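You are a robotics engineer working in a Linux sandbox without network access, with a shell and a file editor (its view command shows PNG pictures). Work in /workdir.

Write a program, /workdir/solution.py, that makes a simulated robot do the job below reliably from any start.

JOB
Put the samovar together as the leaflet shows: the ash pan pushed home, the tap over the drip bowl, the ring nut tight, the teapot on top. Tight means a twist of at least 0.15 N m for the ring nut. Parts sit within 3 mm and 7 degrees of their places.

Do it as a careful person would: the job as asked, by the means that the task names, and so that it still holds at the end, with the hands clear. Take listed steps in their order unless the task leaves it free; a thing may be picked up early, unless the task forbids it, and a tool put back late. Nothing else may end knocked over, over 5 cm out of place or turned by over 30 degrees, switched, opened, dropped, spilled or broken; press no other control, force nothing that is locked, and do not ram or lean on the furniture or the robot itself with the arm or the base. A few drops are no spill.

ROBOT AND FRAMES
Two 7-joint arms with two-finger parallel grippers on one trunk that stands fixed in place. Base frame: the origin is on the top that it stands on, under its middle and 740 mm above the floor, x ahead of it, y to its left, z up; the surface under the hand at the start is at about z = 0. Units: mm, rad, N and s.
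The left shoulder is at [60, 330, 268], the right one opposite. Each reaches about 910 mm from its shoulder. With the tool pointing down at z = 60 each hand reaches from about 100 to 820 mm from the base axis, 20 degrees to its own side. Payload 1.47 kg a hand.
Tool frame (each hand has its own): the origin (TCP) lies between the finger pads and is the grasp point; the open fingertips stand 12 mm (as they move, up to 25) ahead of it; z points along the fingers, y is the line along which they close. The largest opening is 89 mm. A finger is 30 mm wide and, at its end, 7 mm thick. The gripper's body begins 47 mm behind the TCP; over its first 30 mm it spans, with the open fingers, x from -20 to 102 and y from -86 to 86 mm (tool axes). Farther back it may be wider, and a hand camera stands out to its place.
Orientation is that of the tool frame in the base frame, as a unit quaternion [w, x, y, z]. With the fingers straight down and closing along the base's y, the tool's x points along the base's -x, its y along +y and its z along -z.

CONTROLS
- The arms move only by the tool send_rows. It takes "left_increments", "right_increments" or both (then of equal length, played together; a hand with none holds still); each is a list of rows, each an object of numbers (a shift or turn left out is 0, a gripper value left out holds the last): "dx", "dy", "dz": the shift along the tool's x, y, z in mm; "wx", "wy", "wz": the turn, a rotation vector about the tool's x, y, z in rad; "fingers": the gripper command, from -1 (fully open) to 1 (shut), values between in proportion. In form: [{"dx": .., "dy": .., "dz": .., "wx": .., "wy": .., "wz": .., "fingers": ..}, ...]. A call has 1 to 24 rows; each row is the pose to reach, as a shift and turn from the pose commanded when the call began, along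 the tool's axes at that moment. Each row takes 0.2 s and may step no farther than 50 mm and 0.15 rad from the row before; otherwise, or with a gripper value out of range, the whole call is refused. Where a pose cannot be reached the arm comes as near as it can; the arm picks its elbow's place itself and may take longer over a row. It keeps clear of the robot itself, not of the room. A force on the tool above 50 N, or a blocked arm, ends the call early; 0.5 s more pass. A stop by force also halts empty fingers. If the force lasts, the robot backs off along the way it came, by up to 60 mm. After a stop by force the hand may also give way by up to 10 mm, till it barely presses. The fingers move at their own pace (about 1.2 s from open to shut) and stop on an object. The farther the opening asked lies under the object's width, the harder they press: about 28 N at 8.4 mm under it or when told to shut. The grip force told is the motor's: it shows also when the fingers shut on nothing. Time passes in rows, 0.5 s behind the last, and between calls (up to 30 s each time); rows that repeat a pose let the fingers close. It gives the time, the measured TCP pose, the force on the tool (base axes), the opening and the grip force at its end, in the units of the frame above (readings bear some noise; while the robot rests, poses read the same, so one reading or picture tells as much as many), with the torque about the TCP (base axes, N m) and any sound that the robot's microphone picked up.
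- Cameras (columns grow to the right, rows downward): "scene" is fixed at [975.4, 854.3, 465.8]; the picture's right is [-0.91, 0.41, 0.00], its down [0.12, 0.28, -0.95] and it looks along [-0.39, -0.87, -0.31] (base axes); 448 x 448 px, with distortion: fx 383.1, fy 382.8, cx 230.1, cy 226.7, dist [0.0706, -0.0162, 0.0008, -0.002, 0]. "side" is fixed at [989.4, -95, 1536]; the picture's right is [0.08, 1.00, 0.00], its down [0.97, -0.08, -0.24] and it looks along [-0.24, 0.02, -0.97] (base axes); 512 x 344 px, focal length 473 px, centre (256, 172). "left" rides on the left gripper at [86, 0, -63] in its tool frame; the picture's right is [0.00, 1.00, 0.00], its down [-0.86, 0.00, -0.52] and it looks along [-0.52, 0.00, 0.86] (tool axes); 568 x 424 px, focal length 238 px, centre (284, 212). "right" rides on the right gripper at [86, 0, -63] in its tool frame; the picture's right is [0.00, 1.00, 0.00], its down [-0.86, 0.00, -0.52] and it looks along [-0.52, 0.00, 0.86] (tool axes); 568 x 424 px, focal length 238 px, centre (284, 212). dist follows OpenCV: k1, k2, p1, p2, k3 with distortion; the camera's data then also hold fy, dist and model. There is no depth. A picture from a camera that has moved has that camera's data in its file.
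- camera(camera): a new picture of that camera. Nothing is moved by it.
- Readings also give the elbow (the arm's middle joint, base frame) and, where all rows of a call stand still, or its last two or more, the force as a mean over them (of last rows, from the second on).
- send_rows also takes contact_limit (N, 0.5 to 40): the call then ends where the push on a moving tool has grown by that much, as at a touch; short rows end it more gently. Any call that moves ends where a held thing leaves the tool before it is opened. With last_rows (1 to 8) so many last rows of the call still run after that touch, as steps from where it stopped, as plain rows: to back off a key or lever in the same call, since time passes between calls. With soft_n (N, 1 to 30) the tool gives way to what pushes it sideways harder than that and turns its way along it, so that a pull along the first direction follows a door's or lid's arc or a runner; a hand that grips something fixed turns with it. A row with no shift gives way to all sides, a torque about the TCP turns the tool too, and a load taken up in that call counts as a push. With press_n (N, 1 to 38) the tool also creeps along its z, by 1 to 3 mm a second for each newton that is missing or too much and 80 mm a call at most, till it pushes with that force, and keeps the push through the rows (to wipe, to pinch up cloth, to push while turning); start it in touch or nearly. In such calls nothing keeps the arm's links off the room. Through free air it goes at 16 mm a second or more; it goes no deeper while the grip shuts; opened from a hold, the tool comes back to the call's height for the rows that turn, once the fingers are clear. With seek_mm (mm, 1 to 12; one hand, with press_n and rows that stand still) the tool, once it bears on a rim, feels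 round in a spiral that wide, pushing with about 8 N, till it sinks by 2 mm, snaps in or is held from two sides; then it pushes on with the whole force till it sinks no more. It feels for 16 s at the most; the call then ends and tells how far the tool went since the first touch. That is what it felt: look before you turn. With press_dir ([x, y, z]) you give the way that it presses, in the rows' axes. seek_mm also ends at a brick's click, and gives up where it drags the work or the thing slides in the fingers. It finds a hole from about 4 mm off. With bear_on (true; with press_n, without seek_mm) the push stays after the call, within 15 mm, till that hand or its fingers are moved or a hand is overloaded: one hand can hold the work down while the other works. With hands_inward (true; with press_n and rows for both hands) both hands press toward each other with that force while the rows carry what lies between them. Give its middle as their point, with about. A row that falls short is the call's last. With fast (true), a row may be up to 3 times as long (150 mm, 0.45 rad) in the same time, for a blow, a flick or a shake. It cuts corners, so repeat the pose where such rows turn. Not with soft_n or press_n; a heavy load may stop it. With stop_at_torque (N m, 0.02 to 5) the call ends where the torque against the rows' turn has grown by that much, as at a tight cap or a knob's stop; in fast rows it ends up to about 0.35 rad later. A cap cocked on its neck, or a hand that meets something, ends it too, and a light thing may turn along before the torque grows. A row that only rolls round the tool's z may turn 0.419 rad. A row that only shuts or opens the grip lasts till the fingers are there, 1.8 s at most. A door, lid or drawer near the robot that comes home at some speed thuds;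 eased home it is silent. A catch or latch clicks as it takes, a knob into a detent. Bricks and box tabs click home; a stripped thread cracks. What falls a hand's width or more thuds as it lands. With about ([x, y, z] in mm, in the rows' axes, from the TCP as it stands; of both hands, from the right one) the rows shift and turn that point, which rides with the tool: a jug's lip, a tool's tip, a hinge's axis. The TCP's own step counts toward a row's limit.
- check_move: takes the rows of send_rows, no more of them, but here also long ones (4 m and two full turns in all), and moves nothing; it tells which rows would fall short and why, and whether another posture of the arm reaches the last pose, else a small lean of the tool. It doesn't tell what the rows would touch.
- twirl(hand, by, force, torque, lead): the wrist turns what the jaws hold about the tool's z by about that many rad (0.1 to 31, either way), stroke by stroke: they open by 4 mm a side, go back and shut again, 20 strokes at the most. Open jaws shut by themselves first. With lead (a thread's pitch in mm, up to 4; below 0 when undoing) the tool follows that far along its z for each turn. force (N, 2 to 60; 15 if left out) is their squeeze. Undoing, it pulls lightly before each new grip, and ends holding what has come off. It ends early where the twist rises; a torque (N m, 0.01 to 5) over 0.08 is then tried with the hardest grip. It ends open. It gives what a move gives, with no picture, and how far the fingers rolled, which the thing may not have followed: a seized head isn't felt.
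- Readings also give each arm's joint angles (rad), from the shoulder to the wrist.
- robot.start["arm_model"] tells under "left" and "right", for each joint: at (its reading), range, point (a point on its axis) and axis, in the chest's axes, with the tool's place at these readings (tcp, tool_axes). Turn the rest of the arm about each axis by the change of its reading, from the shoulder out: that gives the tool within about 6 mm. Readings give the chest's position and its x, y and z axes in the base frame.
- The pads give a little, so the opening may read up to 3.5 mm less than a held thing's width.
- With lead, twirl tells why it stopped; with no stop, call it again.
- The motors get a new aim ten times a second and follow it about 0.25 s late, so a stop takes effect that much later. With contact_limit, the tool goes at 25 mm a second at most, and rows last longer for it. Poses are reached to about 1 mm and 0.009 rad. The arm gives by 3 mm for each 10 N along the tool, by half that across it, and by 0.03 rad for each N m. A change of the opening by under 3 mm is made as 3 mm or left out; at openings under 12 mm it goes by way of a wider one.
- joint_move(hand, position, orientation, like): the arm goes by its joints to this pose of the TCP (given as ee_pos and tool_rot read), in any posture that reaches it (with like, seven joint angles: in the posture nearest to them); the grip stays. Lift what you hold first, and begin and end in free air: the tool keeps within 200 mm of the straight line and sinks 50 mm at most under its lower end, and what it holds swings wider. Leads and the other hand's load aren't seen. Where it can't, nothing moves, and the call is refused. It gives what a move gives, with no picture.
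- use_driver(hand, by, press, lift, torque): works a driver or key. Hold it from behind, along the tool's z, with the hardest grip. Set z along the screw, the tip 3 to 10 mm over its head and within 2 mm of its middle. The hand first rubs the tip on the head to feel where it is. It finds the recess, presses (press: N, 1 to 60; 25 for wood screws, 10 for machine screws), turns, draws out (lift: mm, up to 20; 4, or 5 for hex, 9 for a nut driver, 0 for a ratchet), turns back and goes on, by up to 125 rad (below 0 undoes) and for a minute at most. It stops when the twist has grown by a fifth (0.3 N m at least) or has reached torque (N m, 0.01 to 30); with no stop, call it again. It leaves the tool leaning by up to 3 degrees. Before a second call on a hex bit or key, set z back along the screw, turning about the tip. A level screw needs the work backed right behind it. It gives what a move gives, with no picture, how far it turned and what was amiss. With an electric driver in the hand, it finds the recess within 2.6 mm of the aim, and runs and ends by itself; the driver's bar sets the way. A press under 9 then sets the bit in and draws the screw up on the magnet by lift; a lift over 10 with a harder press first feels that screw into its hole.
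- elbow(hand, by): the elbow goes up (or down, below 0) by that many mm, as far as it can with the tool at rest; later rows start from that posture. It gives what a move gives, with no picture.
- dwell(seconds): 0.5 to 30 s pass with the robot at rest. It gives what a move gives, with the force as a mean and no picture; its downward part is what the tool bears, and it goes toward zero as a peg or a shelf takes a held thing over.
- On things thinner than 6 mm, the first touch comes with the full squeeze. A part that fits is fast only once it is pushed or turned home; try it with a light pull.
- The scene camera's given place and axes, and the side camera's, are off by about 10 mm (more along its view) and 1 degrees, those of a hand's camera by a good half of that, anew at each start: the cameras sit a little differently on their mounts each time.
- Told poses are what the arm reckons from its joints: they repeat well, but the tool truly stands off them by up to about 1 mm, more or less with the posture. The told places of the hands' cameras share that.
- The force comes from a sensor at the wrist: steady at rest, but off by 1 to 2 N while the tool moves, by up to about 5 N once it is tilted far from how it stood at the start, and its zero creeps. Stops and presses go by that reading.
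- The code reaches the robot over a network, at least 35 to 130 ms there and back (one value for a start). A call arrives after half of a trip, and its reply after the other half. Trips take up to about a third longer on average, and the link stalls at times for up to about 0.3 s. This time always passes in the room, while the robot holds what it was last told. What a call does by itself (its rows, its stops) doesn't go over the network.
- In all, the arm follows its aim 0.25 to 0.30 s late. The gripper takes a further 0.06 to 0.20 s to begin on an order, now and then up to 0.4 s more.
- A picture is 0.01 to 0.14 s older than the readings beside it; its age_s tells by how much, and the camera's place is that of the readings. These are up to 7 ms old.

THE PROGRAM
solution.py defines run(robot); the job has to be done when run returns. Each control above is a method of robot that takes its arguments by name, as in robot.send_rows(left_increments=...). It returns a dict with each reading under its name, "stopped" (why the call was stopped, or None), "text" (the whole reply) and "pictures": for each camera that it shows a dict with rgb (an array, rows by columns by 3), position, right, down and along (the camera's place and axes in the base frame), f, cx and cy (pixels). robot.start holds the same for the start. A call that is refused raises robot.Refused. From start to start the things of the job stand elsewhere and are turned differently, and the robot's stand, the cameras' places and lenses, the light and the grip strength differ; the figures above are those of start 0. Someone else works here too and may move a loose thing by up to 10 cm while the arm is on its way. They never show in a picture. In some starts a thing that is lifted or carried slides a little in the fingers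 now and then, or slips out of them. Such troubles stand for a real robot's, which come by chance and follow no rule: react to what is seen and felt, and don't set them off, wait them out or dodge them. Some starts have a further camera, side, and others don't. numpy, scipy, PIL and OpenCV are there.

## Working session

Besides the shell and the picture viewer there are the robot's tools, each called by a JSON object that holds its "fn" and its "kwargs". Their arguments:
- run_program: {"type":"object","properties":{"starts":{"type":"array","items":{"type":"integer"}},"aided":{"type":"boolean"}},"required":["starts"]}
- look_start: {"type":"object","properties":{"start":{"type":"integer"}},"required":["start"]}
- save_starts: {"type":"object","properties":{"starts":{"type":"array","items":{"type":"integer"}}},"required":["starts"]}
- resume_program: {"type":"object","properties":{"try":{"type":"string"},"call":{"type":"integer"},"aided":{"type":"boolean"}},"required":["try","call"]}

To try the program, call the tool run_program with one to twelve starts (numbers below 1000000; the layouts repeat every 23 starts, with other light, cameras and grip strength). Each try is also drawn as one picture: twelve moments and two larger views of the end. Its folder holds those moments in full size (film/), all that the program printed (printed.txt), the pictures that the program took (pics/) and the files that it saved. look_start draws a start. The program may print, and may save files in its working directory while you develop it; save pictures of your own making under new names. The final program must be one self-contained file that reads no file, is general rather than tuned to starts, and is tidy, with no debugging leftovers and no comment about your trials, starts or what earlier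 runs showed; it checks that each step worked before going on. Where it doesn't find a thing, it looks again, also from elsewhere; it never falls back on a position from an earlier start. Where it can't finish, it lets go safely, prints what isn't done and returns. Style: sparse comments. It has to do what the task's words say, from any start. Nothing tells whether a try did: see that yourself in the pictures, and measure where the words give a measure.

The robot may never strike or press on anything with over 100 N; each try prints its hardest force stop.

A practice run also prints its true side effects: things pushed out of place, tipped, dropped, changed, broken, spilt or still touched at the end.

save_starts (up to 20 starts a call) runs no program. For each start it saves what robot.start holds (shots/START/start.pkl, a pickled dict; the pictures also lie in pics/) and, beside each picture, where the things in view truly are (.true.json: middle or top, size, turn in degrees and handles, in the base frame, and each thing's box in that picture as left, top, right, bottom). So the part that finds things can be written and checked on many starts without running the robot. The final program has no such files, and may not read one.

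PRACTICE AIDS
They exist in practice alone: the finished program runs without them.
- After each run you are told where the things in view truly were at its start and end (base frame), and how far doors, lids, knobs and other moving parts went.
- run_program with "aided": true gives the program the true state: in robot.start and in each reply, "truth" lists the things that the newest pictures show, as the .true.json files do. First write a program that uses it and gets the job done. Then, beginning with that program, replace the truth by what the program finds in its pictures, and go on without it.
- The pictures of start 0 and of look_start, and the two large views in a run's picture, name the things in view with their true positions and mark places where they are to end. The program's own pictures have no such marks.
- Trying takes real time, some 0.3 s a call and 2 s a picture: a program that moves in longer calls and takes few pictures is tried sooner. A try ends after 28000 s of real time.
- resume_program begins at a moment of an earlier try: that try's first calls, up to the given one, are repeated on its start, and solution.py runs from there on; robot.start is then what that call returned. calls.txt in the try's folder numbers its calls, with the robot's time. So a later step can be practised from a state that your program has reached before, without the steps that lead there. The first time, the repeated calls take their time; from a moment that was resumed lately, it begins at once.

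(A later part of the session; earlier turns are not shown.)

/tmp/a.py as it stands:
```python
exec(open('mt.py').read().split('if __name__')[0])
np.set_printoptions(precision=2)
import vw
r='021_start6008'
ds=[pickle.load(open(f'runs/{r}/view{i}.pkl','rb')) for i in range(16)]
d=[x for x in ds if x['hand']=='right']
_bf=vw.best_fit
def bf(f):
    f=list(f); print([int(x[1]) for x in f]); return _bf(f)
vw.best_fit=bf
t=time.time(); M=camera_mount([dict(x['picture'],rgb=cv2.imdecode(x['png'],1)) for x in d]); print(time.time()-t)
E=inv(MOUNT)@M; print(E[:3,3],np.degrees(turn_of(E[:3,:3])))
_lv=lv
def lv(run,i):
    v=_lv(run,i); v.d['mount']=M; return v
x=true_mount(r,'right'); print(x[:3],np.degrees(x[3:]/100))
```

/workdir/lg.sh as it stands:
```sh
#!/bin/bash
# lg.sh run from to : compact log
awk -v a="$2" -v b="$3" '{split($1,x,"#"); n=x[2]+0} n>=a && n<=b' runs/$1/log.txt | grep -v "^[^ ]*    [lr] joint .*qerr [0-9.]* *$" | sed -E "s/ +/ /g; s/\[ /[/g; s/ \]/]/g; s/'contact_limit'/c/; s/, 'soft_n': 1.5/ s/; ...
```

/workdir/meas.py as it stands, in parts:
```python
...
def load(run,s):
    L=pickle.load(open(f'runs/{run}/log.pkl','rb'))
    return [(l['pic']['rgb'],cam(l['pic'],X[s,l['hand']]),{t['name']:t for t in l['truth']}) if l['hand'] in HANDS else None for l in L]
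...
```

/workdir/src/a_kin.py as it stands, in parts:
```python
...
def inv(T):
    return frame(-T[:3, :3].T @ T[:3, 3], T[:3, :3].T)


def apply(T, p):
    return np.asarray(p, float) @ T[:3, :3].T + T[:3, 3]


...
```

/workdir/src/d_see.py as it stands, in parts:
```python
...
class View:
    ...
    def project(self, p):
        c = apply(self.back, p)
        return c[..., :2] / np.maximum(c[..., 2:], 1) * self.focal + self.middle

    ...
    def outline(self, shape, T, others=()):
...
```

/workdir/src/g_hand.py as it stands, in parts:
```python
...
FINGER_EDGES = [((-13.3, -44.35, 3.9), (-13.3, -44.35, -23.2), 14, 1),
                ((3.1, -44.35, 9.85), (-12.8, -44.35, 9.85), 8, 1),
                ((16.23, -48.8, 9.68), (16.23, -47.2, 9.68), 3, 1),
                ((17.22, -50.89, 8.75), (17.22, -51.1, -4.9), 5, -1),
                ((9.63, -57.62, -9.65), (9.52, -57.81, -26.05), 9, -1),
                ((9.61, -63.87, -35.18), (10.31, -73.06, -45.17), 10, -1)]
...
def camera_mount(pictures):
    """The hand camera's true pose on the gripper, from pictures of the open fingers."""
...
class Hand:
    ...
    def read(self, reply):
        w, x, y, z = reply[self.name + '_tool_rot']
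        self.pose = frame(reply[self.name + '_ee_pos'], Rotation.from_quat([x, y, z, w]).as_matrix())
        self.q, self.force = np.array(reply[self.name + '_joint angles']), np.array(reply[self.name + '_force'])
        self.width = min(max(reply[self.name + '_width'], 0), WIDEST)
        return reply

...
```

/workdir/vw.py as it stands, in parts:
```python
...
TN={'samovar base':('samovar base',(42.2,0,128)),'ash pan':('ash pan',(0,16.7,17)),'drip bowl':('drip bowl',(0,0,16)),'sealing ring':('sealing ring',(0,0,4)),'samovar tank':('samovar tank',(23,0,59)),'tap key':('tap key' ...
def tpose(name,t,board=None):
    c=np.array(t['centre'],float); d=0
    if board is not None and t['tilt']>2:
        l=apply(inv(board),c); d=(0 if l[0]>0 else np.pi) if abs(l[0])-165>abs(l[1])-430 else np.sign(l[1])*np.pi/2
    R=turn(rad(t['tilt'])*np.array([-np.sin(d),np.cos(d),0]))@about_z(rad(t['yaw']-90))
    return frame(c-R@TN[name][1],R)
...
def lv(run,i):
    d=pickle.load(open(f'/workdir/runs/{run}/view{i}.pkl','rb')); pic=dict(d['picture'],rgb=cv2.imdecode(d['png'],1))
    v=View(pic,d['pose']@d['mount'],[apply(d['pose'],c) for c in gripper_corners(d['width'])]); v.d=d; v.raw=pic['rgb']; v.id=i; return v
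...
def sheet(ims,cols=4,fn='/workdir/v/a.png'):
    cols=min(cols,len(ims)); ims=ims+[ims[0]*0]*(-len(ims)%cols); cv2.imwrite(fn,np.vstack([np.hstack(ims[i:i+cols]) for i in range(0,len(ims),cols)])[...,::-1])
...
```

```bash
cd /workdir; ./lg.sh 021_start6022 492 600 190 | grep -v " found \| l \[0 0 0\]"| cut -c1-150 | head -90
```

```text
928s#494 sight m=0.50 [0. -0.8 0.] yaw -0.1 err [0.4 -0.3 -0.4] tilt 0.1/0
928s#494 fit teapot lid [125, 126] m=0.50 [531.3 -173.4 353.2] err [0.3 0.6 -0.3] tilt 0.0/0
928s#494 fit teapot lid [125, 126] m=0.54 [530.3 -173. 352.6] err [0.6 1. -0.9] tilt 3.5/0
928s#494 MEASURED teapot lid True [0.3 0.8 0.1] ang 0.0 true [0. 0. 0.] 0 err [0.3 0.6 -0.3] tilt 0.0/0
928s#494 mount ash pan 
928s#494 measure ash pan 
944s#501 sight m=0.39 [-1. 0.7 0.] yaw -0.6 err [0.6 0.5 0.] tilt 0.0/0 yaw -0.2
944s#501 fit ash pan [127, 128] m=0.40 [530.2 -174.8 19.6] err [0.3 0.6 -0.4] tilt 0.0/0 yaw 1.4
944s#501 fit ash pan [127, 128] m=0.42 [530.9 -174.9 22.9] err [1. -0.5 1.9] tilt 3.6/0 yaw 0.5
944s#501 fit ash pan [127, 128] m=0.30 [534.2 -193. 22.9] err [3.2 -13.1 6.2] tilt 13.1/0 yaw -2.4
944s#501 fit ash pan [127, 128] m=0.14 [532.4 -209.5 27.5] err [-0.5 -31.8 9.] tilt 7.6/0 yaw -4.6
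944s#501 fit ash pan [127, 128] m=0.10 [526.5 -205.2 15.] err [-4.3 -30.9 -6.2] tilt 4.1/0 yaw -1.5
944s#501 fit ash pan [127, 128] m=0.14 [522.9 -214.6 17.] err [-12.9 -40.5 -6.2] tilt 17.1/0 yaw -3.9
944s#501 fit ash pan [127, 128] m=0.07 [523.7 -232. 18.3] err [-7.1 -55.6 -0.8] tilt 3.1/0 yaw -1.1
944s#501 fit ash pan [127, 128] m=0.11 [523.3 -242.6 28.6] err [-6. -68.7 6.9] tilt 7.2/0 yaw -0.8
944s#501 fit ash pan [127, 128] m=0.15 [522.7 -235.6 20.7] err [-6.5 -55.2 4.5] tilt 15.2/0 yaw -0.3
944s#501 fit ash pan [127, 128] m=0.07 [518.5 -232.4 19.6] err [-19.8 -53.9 -0.7] tilt 19.4/0 yaw -9.7
944s#501 fit ash pan [127, 128] m=0.12 [524. -235.1 25.4] err [-10.2 -64.2 -2.4] tilt 23.6/0 yaw -3.8
944s#501 fit ash pan [127, 128] m=0.10 [522.2 -235.1 23.3] err [-6.1 -65. -4.2] tilt 23.7/0 yaw 1.0
944s#501 fit ash pan [127, 128] m=0.04 [522. -235.1 24.7] err [-0.8 -59.1 4.6] tilt 17.9/0 yaw 7.5
944s#501 SETBACK measure the ash pan is not in its place
944s#501 mount ash pan 
944s#501 locate ash pan 
944s#501 search ash pan 
964s#510 find ash pan NONE
964s#510 measure ash pan 
1007s#518 sight m=0.39 [0.2 0. -0.] yaw -0.3 err [0.9 0.7 -0.1] tilt 0.0/0 yaw -0.4
1007s#518 fit ash pan [132, 133] m=0.40 [530.2 -174.9 19.5] err [0.2 0.6 -0.5] tilt 0.0/0 yaw 1.1
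1007s#518 fit ash pan [132, 133] m=0.45 [530.1 -175.6 21.2] err [0.1 0.1 1.5] tilt 1.1/0 yaw 0.6
1007s#518 fit ash pan [132, 133] m=0.10 [529.4 -174.5 26.1] err [-1.6 -5. -3.6] tilt 27.8/0 yaw -0.1
1007s#518 fit ash pan [132, 133] m=0.20 [517.4 -210.9 17.4] err [-10.5 -29.9 1.6] tilt 17.8/0 yaw 1.4
1007s#518 fit ash pan [132, 133] m=0.26 [518.3 -208.5 14.8] err [-12.9 -36.1 -9.] tilt 11.7/0 yaw -1.2
1007s#518 fit ash pan [132, 133] m=0.21 [522.2 -218.2 22.3] err [-12.6 -43.8 -0.2] tilt 13.8/0 yaw -3.1
1007s#518 fit ash pan [132, 133] m=0.09 [515.1 -230.6 16.2] err [-11. -54.1 -2.8] tilt 11.8/0 yaw 2.5
1007s#518 fit ash pan [132, 133] m=0.08 [511. -251.2 13.] err [-13.5 -71.7 -4.] tilt 16.7/0 yaw 7.7
1007s#518 fit ash pan [132, 133] m=0.14 [519. -234.1 10.8] err [-8.8 -52.2 -4.7] tilt 20.1/0 yaw 0.4
1007s#518 fit ash pan [132, 133] m=0.08 [517.1 -237.2 28.9] err [-19.8 -58.7 9.3] tilt 22.2/0 yaw -1.8
1007s#518 fit ash pan [132, 133] m=0.13 [517.2 -234. 26.3] err [-16.1 -63.8 -2.6] tilt 27.9/0 yaw 1.7
1007s#518 fit ash pan [132, 133] m=0.18 [521.4 -237.7 32.8] err [-6.5 -68.6 2.4] tilt 30.2/0 yaw 3.7
1007s#518 fit ash pan [132, 133] m=0.05 [523.7 -235. 21.6] err [0.2 -58.6 2.] tilt 17.4/0 yaw 5.7
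1007s#518 SETBACK measure the ash pan is not in its place
1007s#518 survey 
1013s#520 r [0 0 0] at [470.2 -291.5 95.2] F [-0.2 1.8 -0.9] w 88.8 0.0 
1056s#552 SETBACK locate the ash pan was not found
1056s#552 mount ash pan 
1056s#552 locate ash pan 
1056s#552 search ash pan 
1056s#552 measure ash pan 
1094s#558 sight m=0.39 [0.5 2. -0.2] yaw 0.7 err [1. 2.2 -0.3] tilt 0.1/0 yaw 0.3
1094s#558 fit ash pan [149, 150] m=0.41 [531.6 -174.5 19.4] err [1.3 1. -0.5] tilt 0.1/0 yaw 0.1
1094s#558 fit ash pan [149, 150] m=0.43 [530.3 -176. 20.9] err [0.3 -0.2 1.2] tilt 1.3/0 yaw 0.4
1094s#558 fit ash pan [149, 150] m=0.49 [530.8 -174.6 20.2] err [0.5 0.1 -0.5] tilt 2.6/0 yaw 0.2
1094s#558 fit ash pan [149, 150] m=0.16 [519.3 -211.1 15.4] err [-8.9 -29.6 -0.2] tilt 18.8/0 yaw 1.1
1094s#558 fit ash pan [149, 150] m=0.15 [528.1 -210.6 29.4] err [-6. -35.8 7.8] tilt 9.7/0 yaw -3.9
1094s#558 fit ash pan [149, 150] m=0.21 [516.2 -208.6 13.3] err [-9.9 -36.4 -10.6] tilt 17.1/0 yaw 3.4
1094s#558 fit ash pan [149, 150] m=0.06 [516.5 -227.6 13.8] err [-10.2 -51.7 -5.6] tilt 9.2/0 yaw 3.2
1094s#558 fit ash pan [149, 150] m=0.08 [515.3 -236. 21.6] err [-11.3 -62.6 -0.6] tilt 8.1/0 yaw 8.6
1094s#558 fit ash pan [149, 150] m=0.15 [516. -227.8 15.1] err [-9.8 -49.3 -2.4] tilt 14.8/0 yaw 3.3
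1094s#558 fit ash pan [149, 150] m=0.08 [519.8 -232.4 23.4] err [-17.3 -54.4 3.4] tilt 24.0/0 yaw -0.2
1094s#558 fit ash pan [149, 150] m=0.07 [521.5 -235.8 24.1] err [-13.3 -63.7 -1.5] tilt 21.2/0 yaw -1.3
1094s#558 fit ash pan [149, 150] m=0.12 [526.4 -235.2 26.8] err [-2.9 -65.8 -2.7] tilt 27.5/0 yaw 2.1
1094s#558 fit ash pan [149, 150] m=0.06 [525.3 -234.9 23.4] err [-0.2 -58.3 4.4] tilt 17.5/0 yaw -1.3
1094s#558 SETBACK measure the ash pan is not in its place
1094s#558 survey 
1098s#560 r [0 0 0] at [470.4 -291.9 95.7] F [-0.5 1.6 -1.] w 88.8 0.1 
1138s#592 SETBACK locate the ash pan was not found
1138s#592 mount ash pan 
1138s#592 locate ash pan 
1138s#592 search ash pan 
1138s#592 measure ash pan 
1176s#598 sight m=0.39 [-0.2 0.2 -0.] yaw 0.1 err [0.8 2.4 -0.] tilt 0.0/0 yaw 0.4
1176s#598 fit ash pan [166, 167] m=0.41 [530.4 -175.7 19.4] err [0.1 -0.3 -0.6] tilt 0.1/0 yaw 0.3
1176s#598 fit ash pan [166, 167] m=0.43 [530.1 -176.5 21.4] err [-0.1 -0.5 1.8] tilt 1.7/0 yaw 0.1
1176s#598 fit ash pan [166, 167] m=0.52 [530.4 -175.5 21.6] err [-0.1 -0.7 0.9] tilt 2.3/0 yaw -0.2
1176s#598 fit ash pan [166, 167] m=0.17 [522.3 -209.9 12.7] err [-8.3 -28.2 -3.] tilt 18.4/0 yaw -1.9
1176s#598 fit ash pan [166, 167] m=0.14 [528.4 -210.3 26.2] err [-5.9 -33.7 6.2] tilt 9.5/0 yaw -4.4
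1176s#598 fit ash pan [166, 167] m=0.22 [516. -208.6 15.1] err [-9.9 -36.6 -9.] tilt 18.1/0 yaw 3.5
1176s#598 fit ash pan [166, 167] m=0.06 [516.6 -228.8 15.8] err [-10.7 -52.2 -2.9] tilt 7.8/0 yaw 3.7
1176s#598 fit ash pan [166, 167] m=0.07 [515.5 -235.9 22.3] err [-11. -62.6 -0.1] tilt 8.4/0 yaw 9.4
1176s#598 fit ash pan [166, 167] m=0.16 [516.4 -228.9 16.2] err [-10.7 -49.9 -0.8] tilt 14.1/0 yaw 1.8
1176s#598 fit ash pan [166, 167] m=0.08 [518.3 -234.5 21.9] err [-17.1 -55.3 3.6] tilt 17.8/0 yaw -2.9
1176s#598 fit ash pan [166, 167] m=0.06 [520.3 -231.4 18.] err [-13.9 -59.2 -7.2] tilt 19.7/0 yaw -0.1
1176s#598 fit ash pan [166, 167] m=0.12 [523. -238.5 30.7] err [-6.2 -68.5 2.8] tilt 23.4/0 yaw 2.2
1176s#598 fit ash pan [166, 167] m=0.06 [522. -232.2 22.7] err [-1. -56.2 2.6] tilt 21.8/0 yaw 2.7
1176s#598 SETBACK measure the ash pan is not in its place
1176s#598 survey 
1181s#600 r [0 0 0] at [471.2 -289.3 95.2] F [-0.5 1.7 -1.] w 88.8 0.1 
```

```bash
cd /workdir; export OMP_NUM_THREADS=1; PYTHONPATH=$PYTHONPATH:. python3 /tmp/a.py; for r in 6003 6011 6012 6017 6018; do echo == $r; n=$(grep "MEASURED teapot lid" runs/021_start$r/log.txt | tail -1 | sed -E 's/.*#([0-9]+).*/\1/'); ./lg.sh 021_start$r $n 2000 150 | grep -v "REL\|mount\| measure \| found " | awk '/ fit /{c++; if(c>2) next} !/ fit /{c=0} {print}' | tail -n +5; done
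```

```text
[410, 408, 408, 408, 407, 408, 410, 405]
2.1939010620117188
[-1.52  4.29 23.17] [ 1.12  0.11 -0.62]
[ 2.48 -1.15  2.25] [-1.2  -0.8   0.48]
== 6003
855s#440 sight m=0.44 [0.2 -0.4 0.3] yaw -0.4 err [-0. -1.6 0.2] tilt 0.0/0 yaw 0.6
855s#440 fit ash pan [111, 112] m=0.52 [551.8 -72.3 19.7] err [0.6 -0.6 -0.3] tilt 0.1/0 yaw 0.8
855s#440 fit ash pan [111, 112] m=0.51 [552.4 -72.6 19.7] err [1.1 -0.8 -0.4] tilt 0.3/0 yaw 1.0
855s#440 MEASURED ash pan True [1.1 1.3 -0.1] ang 0.2 true [0.2 -0. 0.5] 0 err [0.6 -0.6 -0.6] tilt 0.1/0 yaw 0.8
878s#447 sight m=0.43 [-0.5 1.9 -0.1] yaw -0.1 err [-0.5 0.5 -0.] tilt 0.1/0 yaw 0.5
878s#447 fit drip bowl [113, 114] m=0.66 [654.5 -73.9 19.9] err [0.5 1. -0.1] tilt 0.1/0
878s#447 fit drip bowl [113, 114] m=0.68 [654.5 -74.2 20.6] err [0.6 0.6 0.6] tilt 0.6/0
878s#447 MEASURED drip bowl True [-0.2 0.6 0.5] ang 0.1 true [0.1 -0.5 0.5] 0 err [0.5 1. 0.] tilt 0.1/0
878s#447 DEV turning key 13
878s#447 square_up tap key 
888s#450 r [0 0 0] at [669.2 -106.1 256.1] F [-1. -1.2 -0.7] w 17.6 0.1 
888s#451 sight m=0.40 [0.9 -0.6 0.1] yaw 0.0 err [1.2 -0.3 0.] tilt 0.1/0 yaw -1.1
892s#452 r [1.6 -0. 70.1] {c: 5} at [654.7 -75.7 194.3] F [-0.9 -1.3 -0.8] w 17.6 0.0 
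898s#453 r [0 0 0] at [654.8 -75.7 194.4] F [-0.6 -1.1 -0.5] w 6.2 5.0 
899s#454 r [0 0 0] at [654.9 -75.7 194.4] F [-0.8 -1.3 -0.8] w 17.9 0.1 
901s#455 r [0. -0. -25.] at [659.8 -87.3 215.8] F [-1. -1.4 -1.2] w 17.9 0.1 
902s#456 r [0. -0. -45.] at [669.3 -108.5 254.9] F [-1. -1.3 -0.8] w 17.9 0.1 
910s#461 sight m=0.41 [0.5 1.7 0.] yaw 0.4 err [0.9 1.5 -0.1] tilt 0.2/0 yaw -0.8
910s#461 fit tap key [116, 117] m=0.38 [650.5 -71.3 123.1] err [0.5 0.7 0.1] tilt 0.0/1 yaw -2.5
910s#461 fit tap key [116, 117] m=0.43 [652.9 -78.3 123.7] err [1.5 -2.4 0.3] tilt 9.2/1 yaw -1.6
910s#461 MEASURED tap key False [-0.8 0.6 -0.] ang 8.3 true [-0.7 0.3 0.] 1 err [0.5 0.7 0.1] tilt 0.1/1 yaw -2.5
921s#467 sight m=0.41 [0. 0.2 0.1] yaw 0.2 err [1. 1.4 -0.] tilt 0.2/0 yaw -0.5
921s#467 fit tap key [116, 117, 118, 119] m=0.41 [650.5 -71.4 123.3] err [0.4 0.6 0.3] tilt 0.0/1 yaw -1.4
921s#467 fit tap key [116, 117, 118, 119] m=0.43 [652.1 -70.2 123.3] err [1.1 1. 0.3] tilt 2.7/1 yaw -1.1
921s#467 MEASURED tap key False [-0.9 0.3 0.1] ang 9.2 true [-0.7 0.3 0.] 1 err [0.4 0.6 0.1] tilt 0.1/1 yaw -1.4
921s#467 square_up tap key 
928s#470 r [0 0 0] at [662.2 -89.9 261.] F [-0.7 -1.1 -1.] w 17.9 0.0 
928s#471 sight m=0.41 [-1.3 -1. 0.1] yaw -0.4 err [-0.3 0.9 -0.] tilt 0.2/0 yaw -0.9
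933s#472 r [-1. -1.5 69.7] {c: 5} at [652.2 -72.9 194.4] F [-0.6 -1.3 -0.9] w 17.9 0.1 
934s#473 r [0 0 0] at [652.2 -73.1 194.3] F [-0.7 -1. -0.8] w 6.2 4.8 
935s#474 r [0 0 0] at [652.3 -73.1 194.3] F [-0.5 -0.9 -0.7] w 17.9 0.0 
937s#475 r [0. -0.1 -25.] at [655.7 -80. 218.4] F [-0.5 -0.9 -1.2] w 17.9 0.0 
938s#476 r [0.1 -0.2 -45.] at [660. -91.2 261.1] F [-0.7 -0.7 -0.9] w 17.9 0.0 
944s#481 sight m=0.40 [-0.7 -0.8 0.1] yaw -0.7 err [0.2 1.4 -0.1] tilt 0.2/0 yaw -1.2
944s#481 fit tap key [121, 122] m=0.50 [650.4 -72.1 123.] err [0.4 -0.1 0.] tilt 0.0/1 yaw 1.6
944s#481 fit tap key [121, 122] m=0.54 [650.1 -71.7 121.] err [0.3 -0.5 -2.] tilt 1.8/1 yaw 1.4
944s#481 MEASURED tap key True [-0.2 0.4 -0.1] ang 0.2 true [-0.7 0.3 0.] 1 err [0.4 -0.1 -0.] tilt 0.0/1 yaw 1.6
948s#482 END None
== 6011
983s#518 sight m=0.43 [-0.2 -2.2 -0.] yaw -0.7 err [-0.6 -1.3 -0.] tilt 0.0/0 yaw -0.4
983s#518 fit ash pan [133, 134] m=0.54 [549.7 -121. 19.8] err [-0.2 0.7 -0.2] tilt 0.0/0 yaw -0.1
983s#518 fit ash pan [133, 134] m=0.54 [549.7 -120.7 21.2] err [-0.7 0.6 1.6] tilt 2.4/0 yaw -0.6
983s#518 MEASURED ash pan True [-0.6 1.7 0.3] ang 0.3 true [-0.8 -0. 0.5] 0 err [-0.2 0.7 -0.2] tilt 0.1/0 yaw -0.1
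990s#523 sight m=0.44 [-0.6 0.8 0.1] yaw 0.4 err [-1.3 -0.9 -0.] tilt 0.1/0 yaw 0.0
990s#523 fit drip bowl [135, 136] m=0.69 [654.9 -126.3 20.] err [-0.1 -0.3 -0.] tilt 0.1/0
990s#523 fit drip bowl [135, 136] m=0.71 [655. -125.9 20.8] err [-0.1 0.2 0.8] tilt 0.5/0
990s#523 MEASURED drip bowl True [1.5 0.4 0.4] ang 0.1 true [0.9 -0.6 0.5] 0 err [-0.1 -0.3 -0.1] tilt 0.1/0
990s#523 DEV turning key 13
990s#523 square_up tap key 
999s#527 r [0 0 0] at [669.1 -159.3 255.8] F [0.4 -0.2 0.7] w 19.2 0.1 
999s#528 sight m=0.47 [1.1 0.7 0.1] yaw -0.0 err [1.8 0. 0.1] tilt 0.2/0 yaw -0.2
1004s#529 r [-0.1 -0.3 70.3] {c: 5} at [654.7 -125.8 195.1] F [0.4 -0.3 0.7] w 19.2 0.0 
1005s#530 r [0 0 0] at [654.5 -126.1 195.1] F [1.6 1.5 0.5] w 6.4 26.7 
1007s#531 r [0 0 0] at [654.6 -126.1 195.] F [0.5 -0.3 0.6] w 18.0 0.0 
1008s#532 r [0.1 -0. -25.] at [660.6 -138.5 216.9] F [0.5 -0.3 0.7] w 18.0 0.0 
1010s#533 r [0.1 -0. -45.] at [669.4 -159.8 255.1] F [0.5 -0.4 0.5] w 18.0 0.1 
1020s#538 sight m=0.50 [0.3 2.3 0.1] yaw 0.5 err [1.1 0.9 -0.1] tilt 0.2/0 yaw 0.3
1020s#538 fit tap key [138, 139] m=0.55 [651.2 -124.4 123.1] err [0.2 0.6 0.1] tilt 0.0/0 yaw -0.9
1020s#538 fit tap key [138, 139] m=0.56 [652. -123.3 122.8] err [0.5 1. -0.2] tilt 1.8/0 yaw -0.1
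1020s#538 MEASURED tap key False [-0.3 -0.8 -0.1] ang 9.8 true [0.7 -0. 0.] 0 err [0.2 0.6 -0.] tilt 0.1/0 yaw -0.9
1032s#544 sight m=0.47 [0.1 -0. 0.1] yaw -0.0 err [1.1 1. -0.1] tilt 0.2/0 yaw 0.3
1032s#544 fit tap key [138, 139, 140, 141] m=0.54 [651.3 -124.2 123.] err [0.3 0.8 0.] tilt 0.0/0 yaw -0.5
1032s#544 fit tap key [138, 139, 140, 141] m=0.56 [651.8 -122.8 123.] err [0.5 1.3 -0.1] tilt 2.3/0 yaw -0.4
1032s#544 MEASURED tap key False [-0.3 -0.6 -0.1] ang 10.3 true [0.7 -0. 0.] 0 err [0.3 0.8 -0.1] tilt 0.1/0 yaw -0.5
1032s#544 square_up tap key 
1039s#547 r [0 0 0] at [662.1 -142.2 261.4] F [0. -0.3 0.6] w 18.0 0.0 
1039s#548 sight m=0.49 [-0.1 -0.3 0.2] yaw -0.1 err [1.1 0.8 0.2] tilt 0.2/0 yaw 0.1
1044s#549 r [0. -0.8 70.2] {c: 5} at [653.7 -124. 193.2] F [0.3 -0.3 0.7] w 18.0 0.0 
1045s#550 r [0 0 0] at [654.1 -124. 193.6] F [1. -0.4 0.7] w 6.4 26.6 
1047s#551 r [0 0 0] at [654.2 -124. 193.6] F [0.2 -0.2 0.7] w 18.0 0.1 
1048s#552 r [0. -0.1 -25.] at [655.9 -130.6 218.2] F [0.4 -0.3 0.4] w 18.0 0.0 
1050s#553 r [0.1 -0.2 -45.] at [661.1 -142.4 261.2] F [0.2 -0.5 0.7] w 18.0 0.0 
1054s#557 sight m=0.47 [0. 0.1 0.2] yaw -0.1 err [1.2 1.2 0.1] tilt 0.2/0 yaw 0.1
1054s#557 fit tap key [143, 144] m=0.55 [651. -123.7 123.2] err [0. 0.3 0.2] tilt 0.0/1 yaw 1.4
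1054s#557 fit tap key [143, 144] m=0.58 [652.1 -122.4 123.1] err [0.5 1. 0.1] tilt 1.9/1 yaw 0.3
1054s#557 MEASURED tap key True [-0.5 -0.1 -0.] ang 0.3 true [0.2 1. 0.] 1 err [0. 0.3 -0.] tilt 0.0/1 yaw 1.4
1058s#558 END ['117:the drip bowl slipped out', '373:the crown has moved', '377:the crown is not where it was']
== 6012
838s#435 sight m=0.39 [0.3 -1.7 -0.] yaw -0.2 err [-0.6 -0.4 -0.] tilt 0.0/0 yaw 0.6
838s#435 fit ash pan [113, 114] m=0.43 [547.9 -172. 19.7] err [-1. -0.3 -0.3] tilt 0.0/0 yaw -0.4
838s#435 fit ash pan [113, 114] m=0.49 [547.6 -172.1 24.9] err [-1.5 -0.1 4.6] tilt 0.9/0 yaw 0.0
838s#435 MEASURED ash pan True [-2.4 0.6 0.3] ang 0.9 true [-1.8 0. 0.5] 0 err [-1. -0.3 -0.2] tilt 0.1/0 yaw -0.4
857s#442 sight m=0.42 [-1.9 1.6 -0.1] yaw -0.1 err [-2.4 1.2 -0.1] tilt 0.1/0 yaw 0.5
857s#442 fit drip bowl [115, 116] m=0.65 [653.8 -173.3 19.9] err [-1.2 1.6 -0.1] tilt 0.1/0
857s#442 fit drip bowl [115, 116] m=0.70 [653.8 -173.3 20.3] err [-1.1 1.2 0.3] tilt 1.8/0
857s#442 MEASURED drip bowl True [1.6 0.3 0.5] ang 0.1 true [0.5 0.1 0.5] 0 err [-1.2 1.6 -0.] tilt 0.1/0
857s#442 DEV turning key 13
857s#442 square_up tap key 
867s#445 r [0 0 0] at [666.8 -206. 256.2] F [0.9 -1.4 0.3] w 17.6 0.1 
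867s#446 sight m=0.43 [1.4 -1.5 0.1] yaw -0.1 err [0.9 -1.5 0.] tilt 0.3/0 yaw -0.3
871s#447 r [1. -1.3 69.4] {c: 5} at [654. -174.2 194.7] F [0.9 -1.5 0.4] w 17.6 0.1 
873s#448 r [0 0 0] at [654.2 -174.1 194.7] F [1.8 -1.2 0.4] w 6.3 26.1 
874s#449 r [0 0 0] at [654.2 -174.4 195.5] F [1. -1.5 0.4] w 18.1 0.0 
876s#450 r [-0. -0. -25.] at [659.5 -186.2 217.] F [0.9 -1.4 0.3] w 18.1 0.0 
877s#451 r [-0.1 -0.1 -45.] at [668.8 -207.8 255.] F [0.8 -1.3 0.2] w 18.1 0.1 
890s#458 sight m=0.41 [0.6 -1.1 -0.4] yaw 0.0 err [0.1 -1.2 -0.5] tilt 0.3/0 yaw -0.2
890s#458 fit tap key [118, 119] m=0.41 [649.1 -173.9 122.9] err [-0.9 -0.9 -0.1] tilt 0.0/0 yaw -2.5
890s#458 fit tap key [118, 119] m=0.45 [648.4 -174.1 124.3] err [-1.2 -1. 1.3] tilt 0.8/0 yaw -1.6
890s#458 MEASURED tap key False [-0.5 0.1 0.2] ang 8.7 true [0.7 -0.4 0.] 0 err [-0.9 -0.9 0.3] tilt 0.0/0 yaw -2.5
906s#465 sight m=0.42 [-0.2 0.5 -0.5] yaw 0.1 err [-0. -0.9 -0.7] tilt 0.3/0 yaw -0.1
906s#465 fit tap key [118, 119, 120, 121] m=0.42 [649.1 -172.3 122.8] err [-0.9 0.7 -0.2] tilt 0.0/0 yaw -0.8
906s#465 fit tap key [118, 119, 120, 121] m=0.42 [650.3 -173.7 122.] err [-0.4 0.1 -1.] tilt 2.4/0 yaw 0.2
906s#465 MEASURED tap key False [-0.3 1.2 0.1] ang 10.3 true [0.7 -0.4 0.] 0 err [-0.9 0.7 0.2] tilt 0.0/0 yaw -0.8
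906s#465 square_up tap key 
915s#468 r [0 0 0] at [660. -191.6 260.6] F [0.6 -0.9 -0.2] w 18.1 0.1 
915s#469 sight m=0.41 [-0.5 0.8 0.2] yaw 0.0 err [-0.6 -0.1 0.2] tilt 0.3/0 yaw -0.0
919s#470 r [0.9 0.1 69.7] {c: 5} at [653. -172.9 194.3] F [0.8 -0.9 -0.2] w 18.1 0.1 
920s#471 r [0 0 0] at [653. -173. 194.3] F [0.8 -1. -0.1] w 6.3 27.1 
922s#472 r [0 0 0] at [653. -173. 194.3] F [0.8 -1. -0.1] w 18.1 0.0 
924s#473 r [-0.1 -0. -25.] at [655.2 -179.6 218.1] F [0.8 -1. -0.3] w 18.1 0.0 
925s#474 r [-0.2 -0. -45.] at [660.2 -190.9 261.3] F [0.8 -0.9 -0.3] w 18.1 0.1 
930s#479 sight m=0.41 [-0.1 1.1 0.4] yaw 0.0 err [-0.1 0.3 0.4] tilt 0.3/0 yaw -0.1
930s#479 fit tap key [123, 124] m=0.49 [649. -171.8 123.5] err [-1. 1.2 0.5] tilt 0.0/0 yaw 1.5
930s#479 fit tap key [123, 124] m=0.53 [649.8 -172.2 120.8] err [-0.6 0.3 -2.2] tilt 1.4/0 yaw 1.4
930s#479 MEASURED tap key True [-0.3 0.5 -0.1] ang 0.5 true [0.7 -0.4 0.] 0 err [-1. 1.2 0.1] tilt 0.0/0 yaw 1.5
935s#480 END ['146:the tank is not where it was']
== 6017
1080s#534 sight m=0.37 [-0.8 0.3 0.3] yaw -0.0 err [0.6 -0.1 0.3] tilt 0.0/0 yaw -0.6
1080s#534 fit ash pan [133, 134] m=0.36 [545.7 -79.3 19.8] err [0.1 1.2 -0.2] tilt 0.0/0 yaw 0.2
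1080s#534 fit ash pan [133, 134] m=0.47 [543.9 -79.3 22.5] err [-1.4 2.8 3.9] tilt 5.2/0 yaw 3.5
1080s#534 locate ash pan 
1080s#534 search ash pan 
1103s#544 find ash pan NONE
1132s#551 sight m=0.45 [-0.3 0. -0.2] yaw 0.1 err [0.3 -0.3 -0.2] tilt 0.0/0 yaw -0.5
1132s#551 fit ash pan [138, 139] m=0.46 [545.4 -81.1 19.3] err [-0.3 -0.7 -0.7] tilt 0.0/0 yaw 0.0
1132s#551 fit ash pan [138, 139] m=0.53 [545.4 -81.8 20.5] err [-0.5 -0.9 1.] tilt 1.6/0 yaw -0.5
1132s#551 MEASURED ash pan True [0.3 1.1 0.] ang 0.6 true [-0.3 1.1 0.5] 0 err [-0.3 -0.7 -0.5] tilt 0.0/0 yaw 0.0
1139s#557 sight m=0.44 [0.1 -0.5 -0.3] yaw -0.3 err [0.4 -0.6 -0.3] tilt 0.0/0 yaw -0.8
1139s#557 fit ash pan [140, 141] m=0.52 [545.3 -81.1 19.2] err [-0.3 -0.6 -0.8] tilt 0.1/0 yaw 0.1
1139s#557 fit ash pan [140, 141] m=0.56 [545.3 -80.1 19.5] err [-0.2 -0.1 -1.] tilt 1.8/0 yaw 0.3
1139s#557 MEASURED ash pan True [0.5 0.5 -0.1] ang 1.0 true [-0.3 1.1 0.5] 0 err [-0.3 -0.6 -0.6] tilt 0.1/0 yaw 0.1
1150s#562 sight m=0.44 [1.6 -0.6 -0.2] yaw 0.2 err [2.1 -0.8 -0.2] tilt 0.0/0 yaw -0.6
1150s#562 fit drip bowl [142, 143] m=0.63 [442.9 -92. 20.] err [0.9 -1. -0.] tilt 0.0/0
1150s#562 fit drip bowl [142, 143] m=0.65 [442.9 -92. 20.5] err [0.8 -1. 0.5] tilt 0.3/0
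1150s#562 MEASURED drip bowl True [-1. -1.3 0.6] ang 0.1 true [-0. -0.4 0.5] 0 err [0.9 -1. 0.1] tilt 0.1/0
1150s#562 DEV turning key 13
1150s#562 square_up tap key 
1159s#565 r [0 0 0] at [424.5 -61. 255.6] F [-1.4 0.2 -1.2] w 18.0 0.1 
1159s#566 sight m=0.40 [-0.3 0.6 0.1] yaw -0.0 err [0.2 -1.2 0.1] tilt 0.1/0 yaw -0.3
1163s#567 r [1.9 -0. 69.3] {c: 5} at [442.5 -89.4 195.] F [-1.5 0.2 -0.8] w 18.0 0.1 
1165s#568 r [0 0 0] at [442.2 -89.4 195.1] F [-2.1 -0.3 -0.9] w 6.3 22.6 
1166s#569 r [0 0 0] at [442.2 -89.5 195.1] F [-1.4 0. -0.9] w 18.0 0.1 
1168s#570 r [0. -0.1 -25.] at [436.2 -78.1 216.8] F [-1.3 0. -0.9] w 18.0 0.0 
1169s#571 r [0. -0.1 -45.] at [423.7 -59.6 255.6] F [-1.1 0.4 -1.] w 18.0 0.0 
1176s#575 sight m=0.42 [-0.5 1.9 0.] yaw -0.3 err [-0. -0.2 0.] tilt 0.1/0 yaw -0.5
1176s#575 fit tap key [145, 146] m=0.30 [447.9 -89.7 123.] err [1.9 -0.7 0.] tilt 0.0/1 yaw -6.8
1176s#575 fit tap key [145, 146] m=0.41 [443.5 -84.7 125.2] err [-0.3 1.5 1.9] tilt 7.8/1 yaw 2.4
1176s#575 MEASURED tap key False [-2.2 5. 2.2] ang 16.8 true [-0.8 0.9 0.] 1 err [-0.3 1.5 1.9] tilt 7.9/1 yaw 2.4
1187s#580 sight m=0.43 [-0.1 -0.5 -0.2] yaw 0.0 err [-0.1 -0.7 -0.2] tilt 0.1/0 yaw -0.5
1187s#580 fit tap key [145, 146, 147, 148] m=0.40 [446.9 -90.2 122.7] err [0.9 -1.2 -0.3] tilt 0.0/1 yaw -2.2
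1187s#580 fit tap key [145, 146, 147, 148] m=0.42 [445.9 -90.6 122.2] err [0.5 -1.4 -0.8] tilt 1.4/1 yaw -3.0
1187s#580 MEASURED tap key False [0.5 -0.4 -0.1] ang 10.3 true [-0.8 0.9 0.] 1 err [0.9 -1.2 -0.1] tilt 0.1/1 yaw -2.2
1187s#580 square_up tap key 
1198s#584 l [0 0 0] at [434.3 -72.8 261.5] F [0. -0.7 0.1] w 17.7 0.1 
1198s#585 sight m=0.51 [-0.3 0.2 0.2] yaw 0.1 err [-0.4 -0.3 0.2] tilt 0.0/0 yaw -0.4
1202s#586 l [-0. 1. 70.3] {c: 5} at [442.9 -90.1 193.3] F [0.1 -0.9 0.] w 17.7 0.1 
1204s#587 l [0 0 0] at [442.7 -90.1 193.5] F [-0.2 -1. 0.1] w 6.3 23.8 
1205s#588 l [0 0 0] at [442.7 -90.1 193.5] F [0.2 -1. 0.4] w 18.0 0.2 
1207s#589 l [-0.1 -0. -25.] at [439.4 -83.9 217.6] F [-0.2 -1.1 -0.2] w 18.0 0.1 
1208s#590 l [-0.1 -0. -45.] at [432.8 -72.6 260.7] F [0.1 -0.7 -0.2] w 18.0 0.1 
1217s#596 sight m=0.45 [-0.3 0.4 -0.1] yaw 0.1 err [-0.4 -0.1 -0.3] tilt 0.1/0 yaw -0.4
1217s#596 fit tap key [150, 151] m=0.45 [446.5 -90.4 123.] err [0.5 -0.4 -0.] tilt 0.0/0 yaw 3.2
1217s#596 fit tap key [150, 151] m=0.51 [446.4 -93. 123.7] err [0.3 -1. 0.6] tilt 4.3/0 yaw 2.3
1217s#596 MEASURED tap key True [0.4 -1. 0.1] ang 1.5 true [-0.5 -0.2 -0.] 0 err [0.5 -0.4 0.1] tilt 0.1/0 yaw 3.2
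1217s#596 END ['81:the ash pan has moved', '85:the ash pan is not where it was', '534:the ash pan is not in its place']
== 6018
874s#451 sight m=0.41 [0.4 -0.3 -0.1] yaw -0.4 err [-0.4 -1.9 -0.1] tilt 0.0/0 yaw 0.3
874s#451 fit ash pan [116, 117] m=0.50 [506.1 -168.4 19.7] err [0.7 -0.7 -0.3] tilt 0.0/0 yaw 1.2
874s#451 fit ash pan [116, 117] m=0.58 [506.5 -167.7 20.4] err [0.3 -0.6 0.9] tilt 3.6/0 yaw 0.8
874s#451 MEASURED ash pan True [0.6 0.4 0.2] ang 0.9 true [-0.8 -1. 0.5] 0 err [0.7 -0.7 -0.3] tilt 0.1/0 yaw 1.2
888s#457 sight m=0.43 [-0.5 1.7 -0.2] yaw 0.9 err [-0.8 -1. -0.2] tilt 0.1/0 yaw 1.1
888s#457 fit drip bowl [118, 119] m=0.68 [609.5 -171.7 19.6] err [-0.5 -1.6 -0.4] tilt 0.1/0
888s#457 fit drip bowl [118, 119] m=0.70 [609.5 -171.3 20.3] err [-0.5 -1.2 0.3] tilt 0.5/0
888s#457 MEASURED drip bowl True [-1.8 0.7 0.3] ang 0.1 true [-0.4 -0.3 0.5] 0 err [-0.5 -1.6 -0.2] tilt 0.1/0
888s#457 DEV turning key 13
888s#457 square_up tap key 
898s#460 r [0 0 0] at [624.4 -203.5 255.3] F [-0.7 0. 0.2] w 18.4 0.0 
898s#461 sight m=0.46 [1.6 0.2 0.2] yaw 0.1 err [1.4 -1. 0.1] tilt 0.2/0 yaw -0.0
902s#462 r [0.3 -1.5 70.4] {c: 5} at [611. -170.8 194.2] F [-0.6 0.1 0.3] w 18.4 0.1 
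904s#463 r [0 0 0] at [611.2 -170.7 194.4] F [-0.2 0.2 0.4] w 6.1 23.5 
905s#464 r [0 0 0] at [611.2 -170.7 194.3] F [-0.4 0. 0.3] w 17.9 0.0 
907s#465 r [-0.1 0.1 -25.] at [615.6 -182.2 216.1] F [-0.6 0.1 0.1] w 17.9 0.1 
909s#466 r [-0.1 0.1 -45.] at [625.6 -202.7 254.8] F [-0.7 0.1 0.1] w 17.9 0.1 
925s#473 sight m=0.44 [1.7 0.3 0.2] yaw -0.2 err [1.5 -0.6 0.1] tilt 0.1/0 yaw -0.3
925s#473 fit tap key [121, 122] m=0.54 [607.6 -169.9 123.2] err [0.6 -0.9 0.2] tilt 0.0/0 yaw -2.3
925s#473 fit tap key [121, 122] m=0.56 [607.8 -171. 124.1] err [0.7 -1.6 1.1] tilt 0.8/0 yaw -1.8
925s#473 MEASURED tap key False [-0.1 -0.5 0.2] ang 10.0 true [0.7 -0.4 0.] 0 err [0.6 -0.9 0.1] tilt 0.1/0 yaw -2.3
936s#479 sight m=0.45 [-0. 0.2 0.] yaw -0.2 err [1.4 -0.1 -0.1] tilt 0.1/0 yaw -0.4
936s#479 fit tap key [121, 122, 123, 124] m=0.54 [607.6 -169.7 123.] err [0.6 -0.7 0.] tilt 0.0/0 yaw -1.0
936s#479 fit tap key [121, 122, 123, 124] m=0.55 [608.1 -169.2 123.2] err [0.7 -0.5 0.2] tilt 0.9/0 yaw -0.9
936s#479 MEASURED tap key False [-0.1 -0.4 0.1] ang 11.4 true [0.7 -0.4 0.] 0 err [0.6 -0.7 -0.] tilt 0.1/0 yaw -1.0
936s#479 square_up tap key 
942s#481 r [0 0 0] at [617.4 -132.3 255.6] F [0.6 0.3 1.1] w 17.9 0.0 
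942s#482 sight m=0.46 [-0.2 0.7 0.1] yaw -0.1 err [1.2 0.7 0.] tilt 0.1/0 yaw -0.5
947s#483 r [0.2 -0.8 70.3] {c: 5} at [610. -167.5 194.9] F [0.6 0.4 1.3] w 17.9 0.1 
948s#484 r [0 0 0] at [610.3 -167.7 194.8] F [1.9 0.1 1.2] w 6.4 21.9 
950s#485 r [0 0 0] at [610. -167.6 194.7] F [0.7 0.3 1.2] w 17.9 0.0 
952s#486 r [-0.1 -0. -25.] at [612. -154.6 216.] F [0.6 0.3 1.3] w 17.9 0.1 
953s#487 r [-0.2 -0. -45.] at [615.9 -132.6 254.6] F [0.6 0.5 1.3] w 17.9 0.0 
960s#493 sight m=0.48 [-0.7 0.8 0.1] yaw 0.3 err [0.8 0.3 -0.] tilt 0.1/0 yaw -0.1
960s#493 fit tap key [126, 127] m=0.59 [607.3 -168.7 123.] err [0.3 0.3 0.] tilt 0.0/0 yaw 1.1
960s#493 fit tap key [126, 127] m=0.64 [607.6 -173. 123.5] err [0.4 -1.4 0.4] tilt 5.8/0 yaw 0.3
960s#493 MEASURED tap key True [0.2 -0.2 0.1] ang 2.2 true [0.7 -0.4 0.] 0 err [0.3 0.3 -0.1] tilt 0.0/0 yaw 1.1
964s#494 END None
```

```bash
cd /workdir; export OMP_NUM_THREADS=1; cat > /tmp/a.py <<'E'
exec(open('vw.py').read())
r='021_start6008'
ds=[pickle.load(open(f'runs/{r}/view{i}.pkl','rb')) for i in range(16)]
d=[x for x in ds if x['hand']=='right']
M=camera_mount([dict(x['picture'],rgb=cv2.imdecode(x['png'],1)) for x in d])
ims=[]
for i in (10,13,14,15):
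    v=lv(r,i); C=v.d['pose']@M; v.eye,v.back=C[:3,3],inv(C); im=v.raw.copy()
    for n,k in TN.items():
        t=(v.d['truth'] or {}).get(k[0])
        if t and n!='leaflet':
            T=tpose(n,dict(t,tilt=0)); p,_,w=PARTS[n].shape.outline(apply(inv(T),v.eye),7)
            for q in v.project(apply(T,p)): cv2.circle(im,(int(q[0]+.5),int(q[1]+.5)),0,(0,255,0),-1)
    for a,b,c,d in FINGER_EDGES:
        for m in (1,-1):
            for u in v.project(apply(v.d['pose'],np.linspace(a,b,c)*[1,m,1])): cv2.circle(im,tuple(np.int32(u+.5)),0,(255,0,0),-1)
    ims.append(cv2.resize(im,None,fx=1.5,fy=1.5,interpolation=cv2.INTER_CUBIC))
sheet(ims,2)
E
python3 /tmp/a.py; cat src/d_see.py
```

```text
# ---------------------------------------------------------------- pictures

# usual tones and their scatter
COLOURS = {'dark': [(.27, .27, 3.95), (.14, .2, .35)], 'black': [(.18, .14, 3.5), (.14, .16, .45)],
           'brass': [(.3, .8, 4.7), (.17, .25, .8)], 'copper': [(.62, .48, 4.55), (.2, .22, .8)],
           'china': [(.08, .11, 5.25), (.1, .11, .45)], 'steel': [(.08, .12, 4.9), (.1, .11, .8)],
           'rubber': [(.82, .28, 4.7), (.25, .16, .6)], 'wood': [(.25, .33, 4.8), (.12, .12, .45)]}


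def blur(image, sigma):
    return cv2.GaussianBlur(image, (0, 0), sigma)


def sample(image, u):
    flat = u.reshape(-1, 2).astype(np.float32)
    grid = np.resize(flat, (len(flat) // 1024 + 1, 1024, 2))
    found = cv2.remap(image, grid, None, cv2.INTER_LINEAR).reshape((-1,) + image.shape[2:])
    return found[:len(flat)].reshape(u.shape[:-1] + image.shape[2:])


def across(u, ahead):
    return unit(ahead - u)[..., ::-1] * [1, -1]


def edge_tensor(rgb, mask):
    grey = rgb.mean(2)
    mixed = np.dstack([grey, blur(rgb @ np.float32([[1, 0], [-1, .8], [0, -.8]]), .7)])
    scale = (mask / (8 * blur(grey, 3) + 240))[..., None]
    gx, gy = cv2.Sobel(mixed, -1, 1, 0) * scale, cv2.Sobel(mixed, -1, 0, 1) * scale
    return np.dstack([(gx * gx).sum(2), (gx * gy).sum(2), (gy * gy).sum(2)])


def contrast(J, n):
    """How much more the picture changes along n than across it."""
    along = J[..., 0] * n[..., 0] ** 2 + 2 * J[..., 1] * n[..., 0] * n[..., 1] + J[..., 2] * n[..., 1] ** 2
    return np.maximum(np.sqrt(abs(along)) - 1.5 * np.sqrt(abs(J[..., 0] + J[..., 2] - along)), 0)


def edginess(change):
    return change ** 2 / (change ** 2 + .025 ** 2)


def tones(rgb):
    """Log ratios of red to green and green to blue, and log brightness."""
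    c = np.log(rgb + 8)
    return np.stack([c[..., 0] - c[..., 1], c[..., 1] - c[..., 2], c.mean(-1)], -1)


def likeness(tone, material):
    usual, scatter = np.float32(COLOURS[material])
    return np.exp(-.5 * (((tone - usual) / scatter) ** 2).sum(-1))


class View:
    """A picture with its camera's pose; `cover` lists corner points of what blocks its sight."""

    def __init__(self, picture, pose, cover=()):
        self.eye, self.back = pose[:3, 3], inv(pose)
        self.focal, self.middle = picture['f'], np.array([picture['cx'], picture['cy']]) - .5
        self.rgb, rgb = picture['rgb'], blur(picture['rgb'].astype(np.float32), .6)
        self.open = np.zeros(rgb.shape[:2], np.uint8)
        self.open[3:-3, 3:-3] = 255
        for corners in cover:
            cv2.fillConvexPoly(self.open, cv2.convexHull(self.project(corners).round().astype(np.int32)), 0)
        self.open = cv2.erode(self.open, np.ones((5, 5)))
        self.tensor, self.load = edge_tensor(rgb, self.open > 0), []

    def colours(self, p):
        return sample(blur(self.rgb.astype(np.float32), .6), self.project(p))

    def project(self, p):
        c = apply(self.back, p)
        return c[..., :2] / np.maximum(c[..., 2:], 1) * self.focal + self.middle

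    def features(self):
        """Sight lines to distinctive spots, and what these look like."""
        spots, looks = cv2.SIFT_create(900, contrastThreshold=.015).detectAndCompute(self.rgb[..., 1], self.open)
        u = (np.reshape([spot.pt for spot in spots], (-1, 2)) - self.middle) / self.focal
        return unit(np.c_[u, np.ones(len(u))] @ self.back[:3, :3]), looks

    def shows(self, p):
        return (sample(self.open, self.project(p)) == 255) & (apply(self.back, p)[..., 2] > 10)

    def edges(self, p, tangent, blurred):
        """For model edge points: image normals, offsets to the picture's edges and how sure these are."""
        u = self.project(p)
        n = across(u, self.project(p + .1 * tangent))
        steps = int(5 * blurred) + 4
        offset = np.arange(-steps, steps + 1) * .5
        e = contrast(sample(self.tensor, u[:, None] + offset[:, None] * n[:, None]), n[:, None])
        before, here, after = e[:, :-2], e[:, 1:-1], e[:, 2:]
        offset = offset[1:-1] + .25 * ((after - before) / np.maximum(2 * here - before - after, 1e-6)).clip(-1, 1)
        pull = ((here > before) & (here >= after)) * edginess(here) * np.exp(-.5 * (offset / blurred) ** 2)
        share = pull ** 2 / ((pull ** 2).sum(1, keepdims=True) + 1e-9)
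        return n, (share * offset).sum(1), pull.max(1)

    def outline(self, shape, T, others=()):
        step = np.clip(3 * norm(apply(T, shape.centre) - self.eye) / self.focal, 1.5, 6)
        p, tangent, weight = shape.outline(apply(inv(T), self.eye), step)
        p, tangent = apply(T, p), tangent @ T[:3, :3].T
        seen = self.shows(p)
        for other, pose in [*others, *self.load]:
            back = inv(pose)
            seen[seen] = ~other.hides(apply(back, p[seen] + .6 * unit(self.eye - p[seen])), apply(back, self.eye))
        return p[seen], tangent[seen], weight[seen]


def fit(bodies, views, others, give, blurs=(3, 2, 1.3, .8), focus=None):
    """The rigid motion, expected within `give`, that lays (shape, pose) pairs on the edges seen; and the match."""
    pivot = apply(bodies[0][1], bodies[0][0].centre) if focus is None else focus
    M, stiff, match = np.eye(4), 1 / np.square(give), 0
    for blurred in blurs:
        moved, back = [(shape, M @ T) for shape, T in bodies], inv(M)
        outlines = [[np.concatenate(a) for a in zip(*(view.outline(*body, others + moved[:k] + moved[k + 1:])
                                                      for k, body in enumerate(moved)))] for view in views]
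        for _ in range(4):
            centre, since = apply(M, pivot), M @ back
            H, b, found, total = np.diag(stiff), -stiff * np.r_[centre - pivot, turn_of(M[:3, :3])], 0, 5
            for view, (p, tangent, weight) in zip(views, outlines):
                if len(p):
                    p = apply(since, p)
                    if focus is not None:
                        weight = weight * 2 / (1 + (norm(p - centre, axis=1) / 35) ** 2)
                    n, offset, sure = view.edges(p, tangent @ since[:3, :3].T, blurred)
                    c = apply(view.back, p)
                    g = np.c_[n, -(n * c[:, :2]).sum(1) / c[:, 2]] * view.focal / c[:, 2:] @ view.back[:3, :3]
                    J = np.c_[g, np.cross(p - centre, g)]
                    w = weight * sure / (2 * blurred ** 2 + 2)
                    H, b = H + J.T * w @ J, b + J.T @ (w * offset)
                    found, total = found + weight @ sure, total + weight.sum()
            step = 1.3 * np.linalg.solve(H, b)
            M, match = frame(centre + step[:3], turn(step[3:])) @ frame(-centre) @ M, found / total
    return M, match
```

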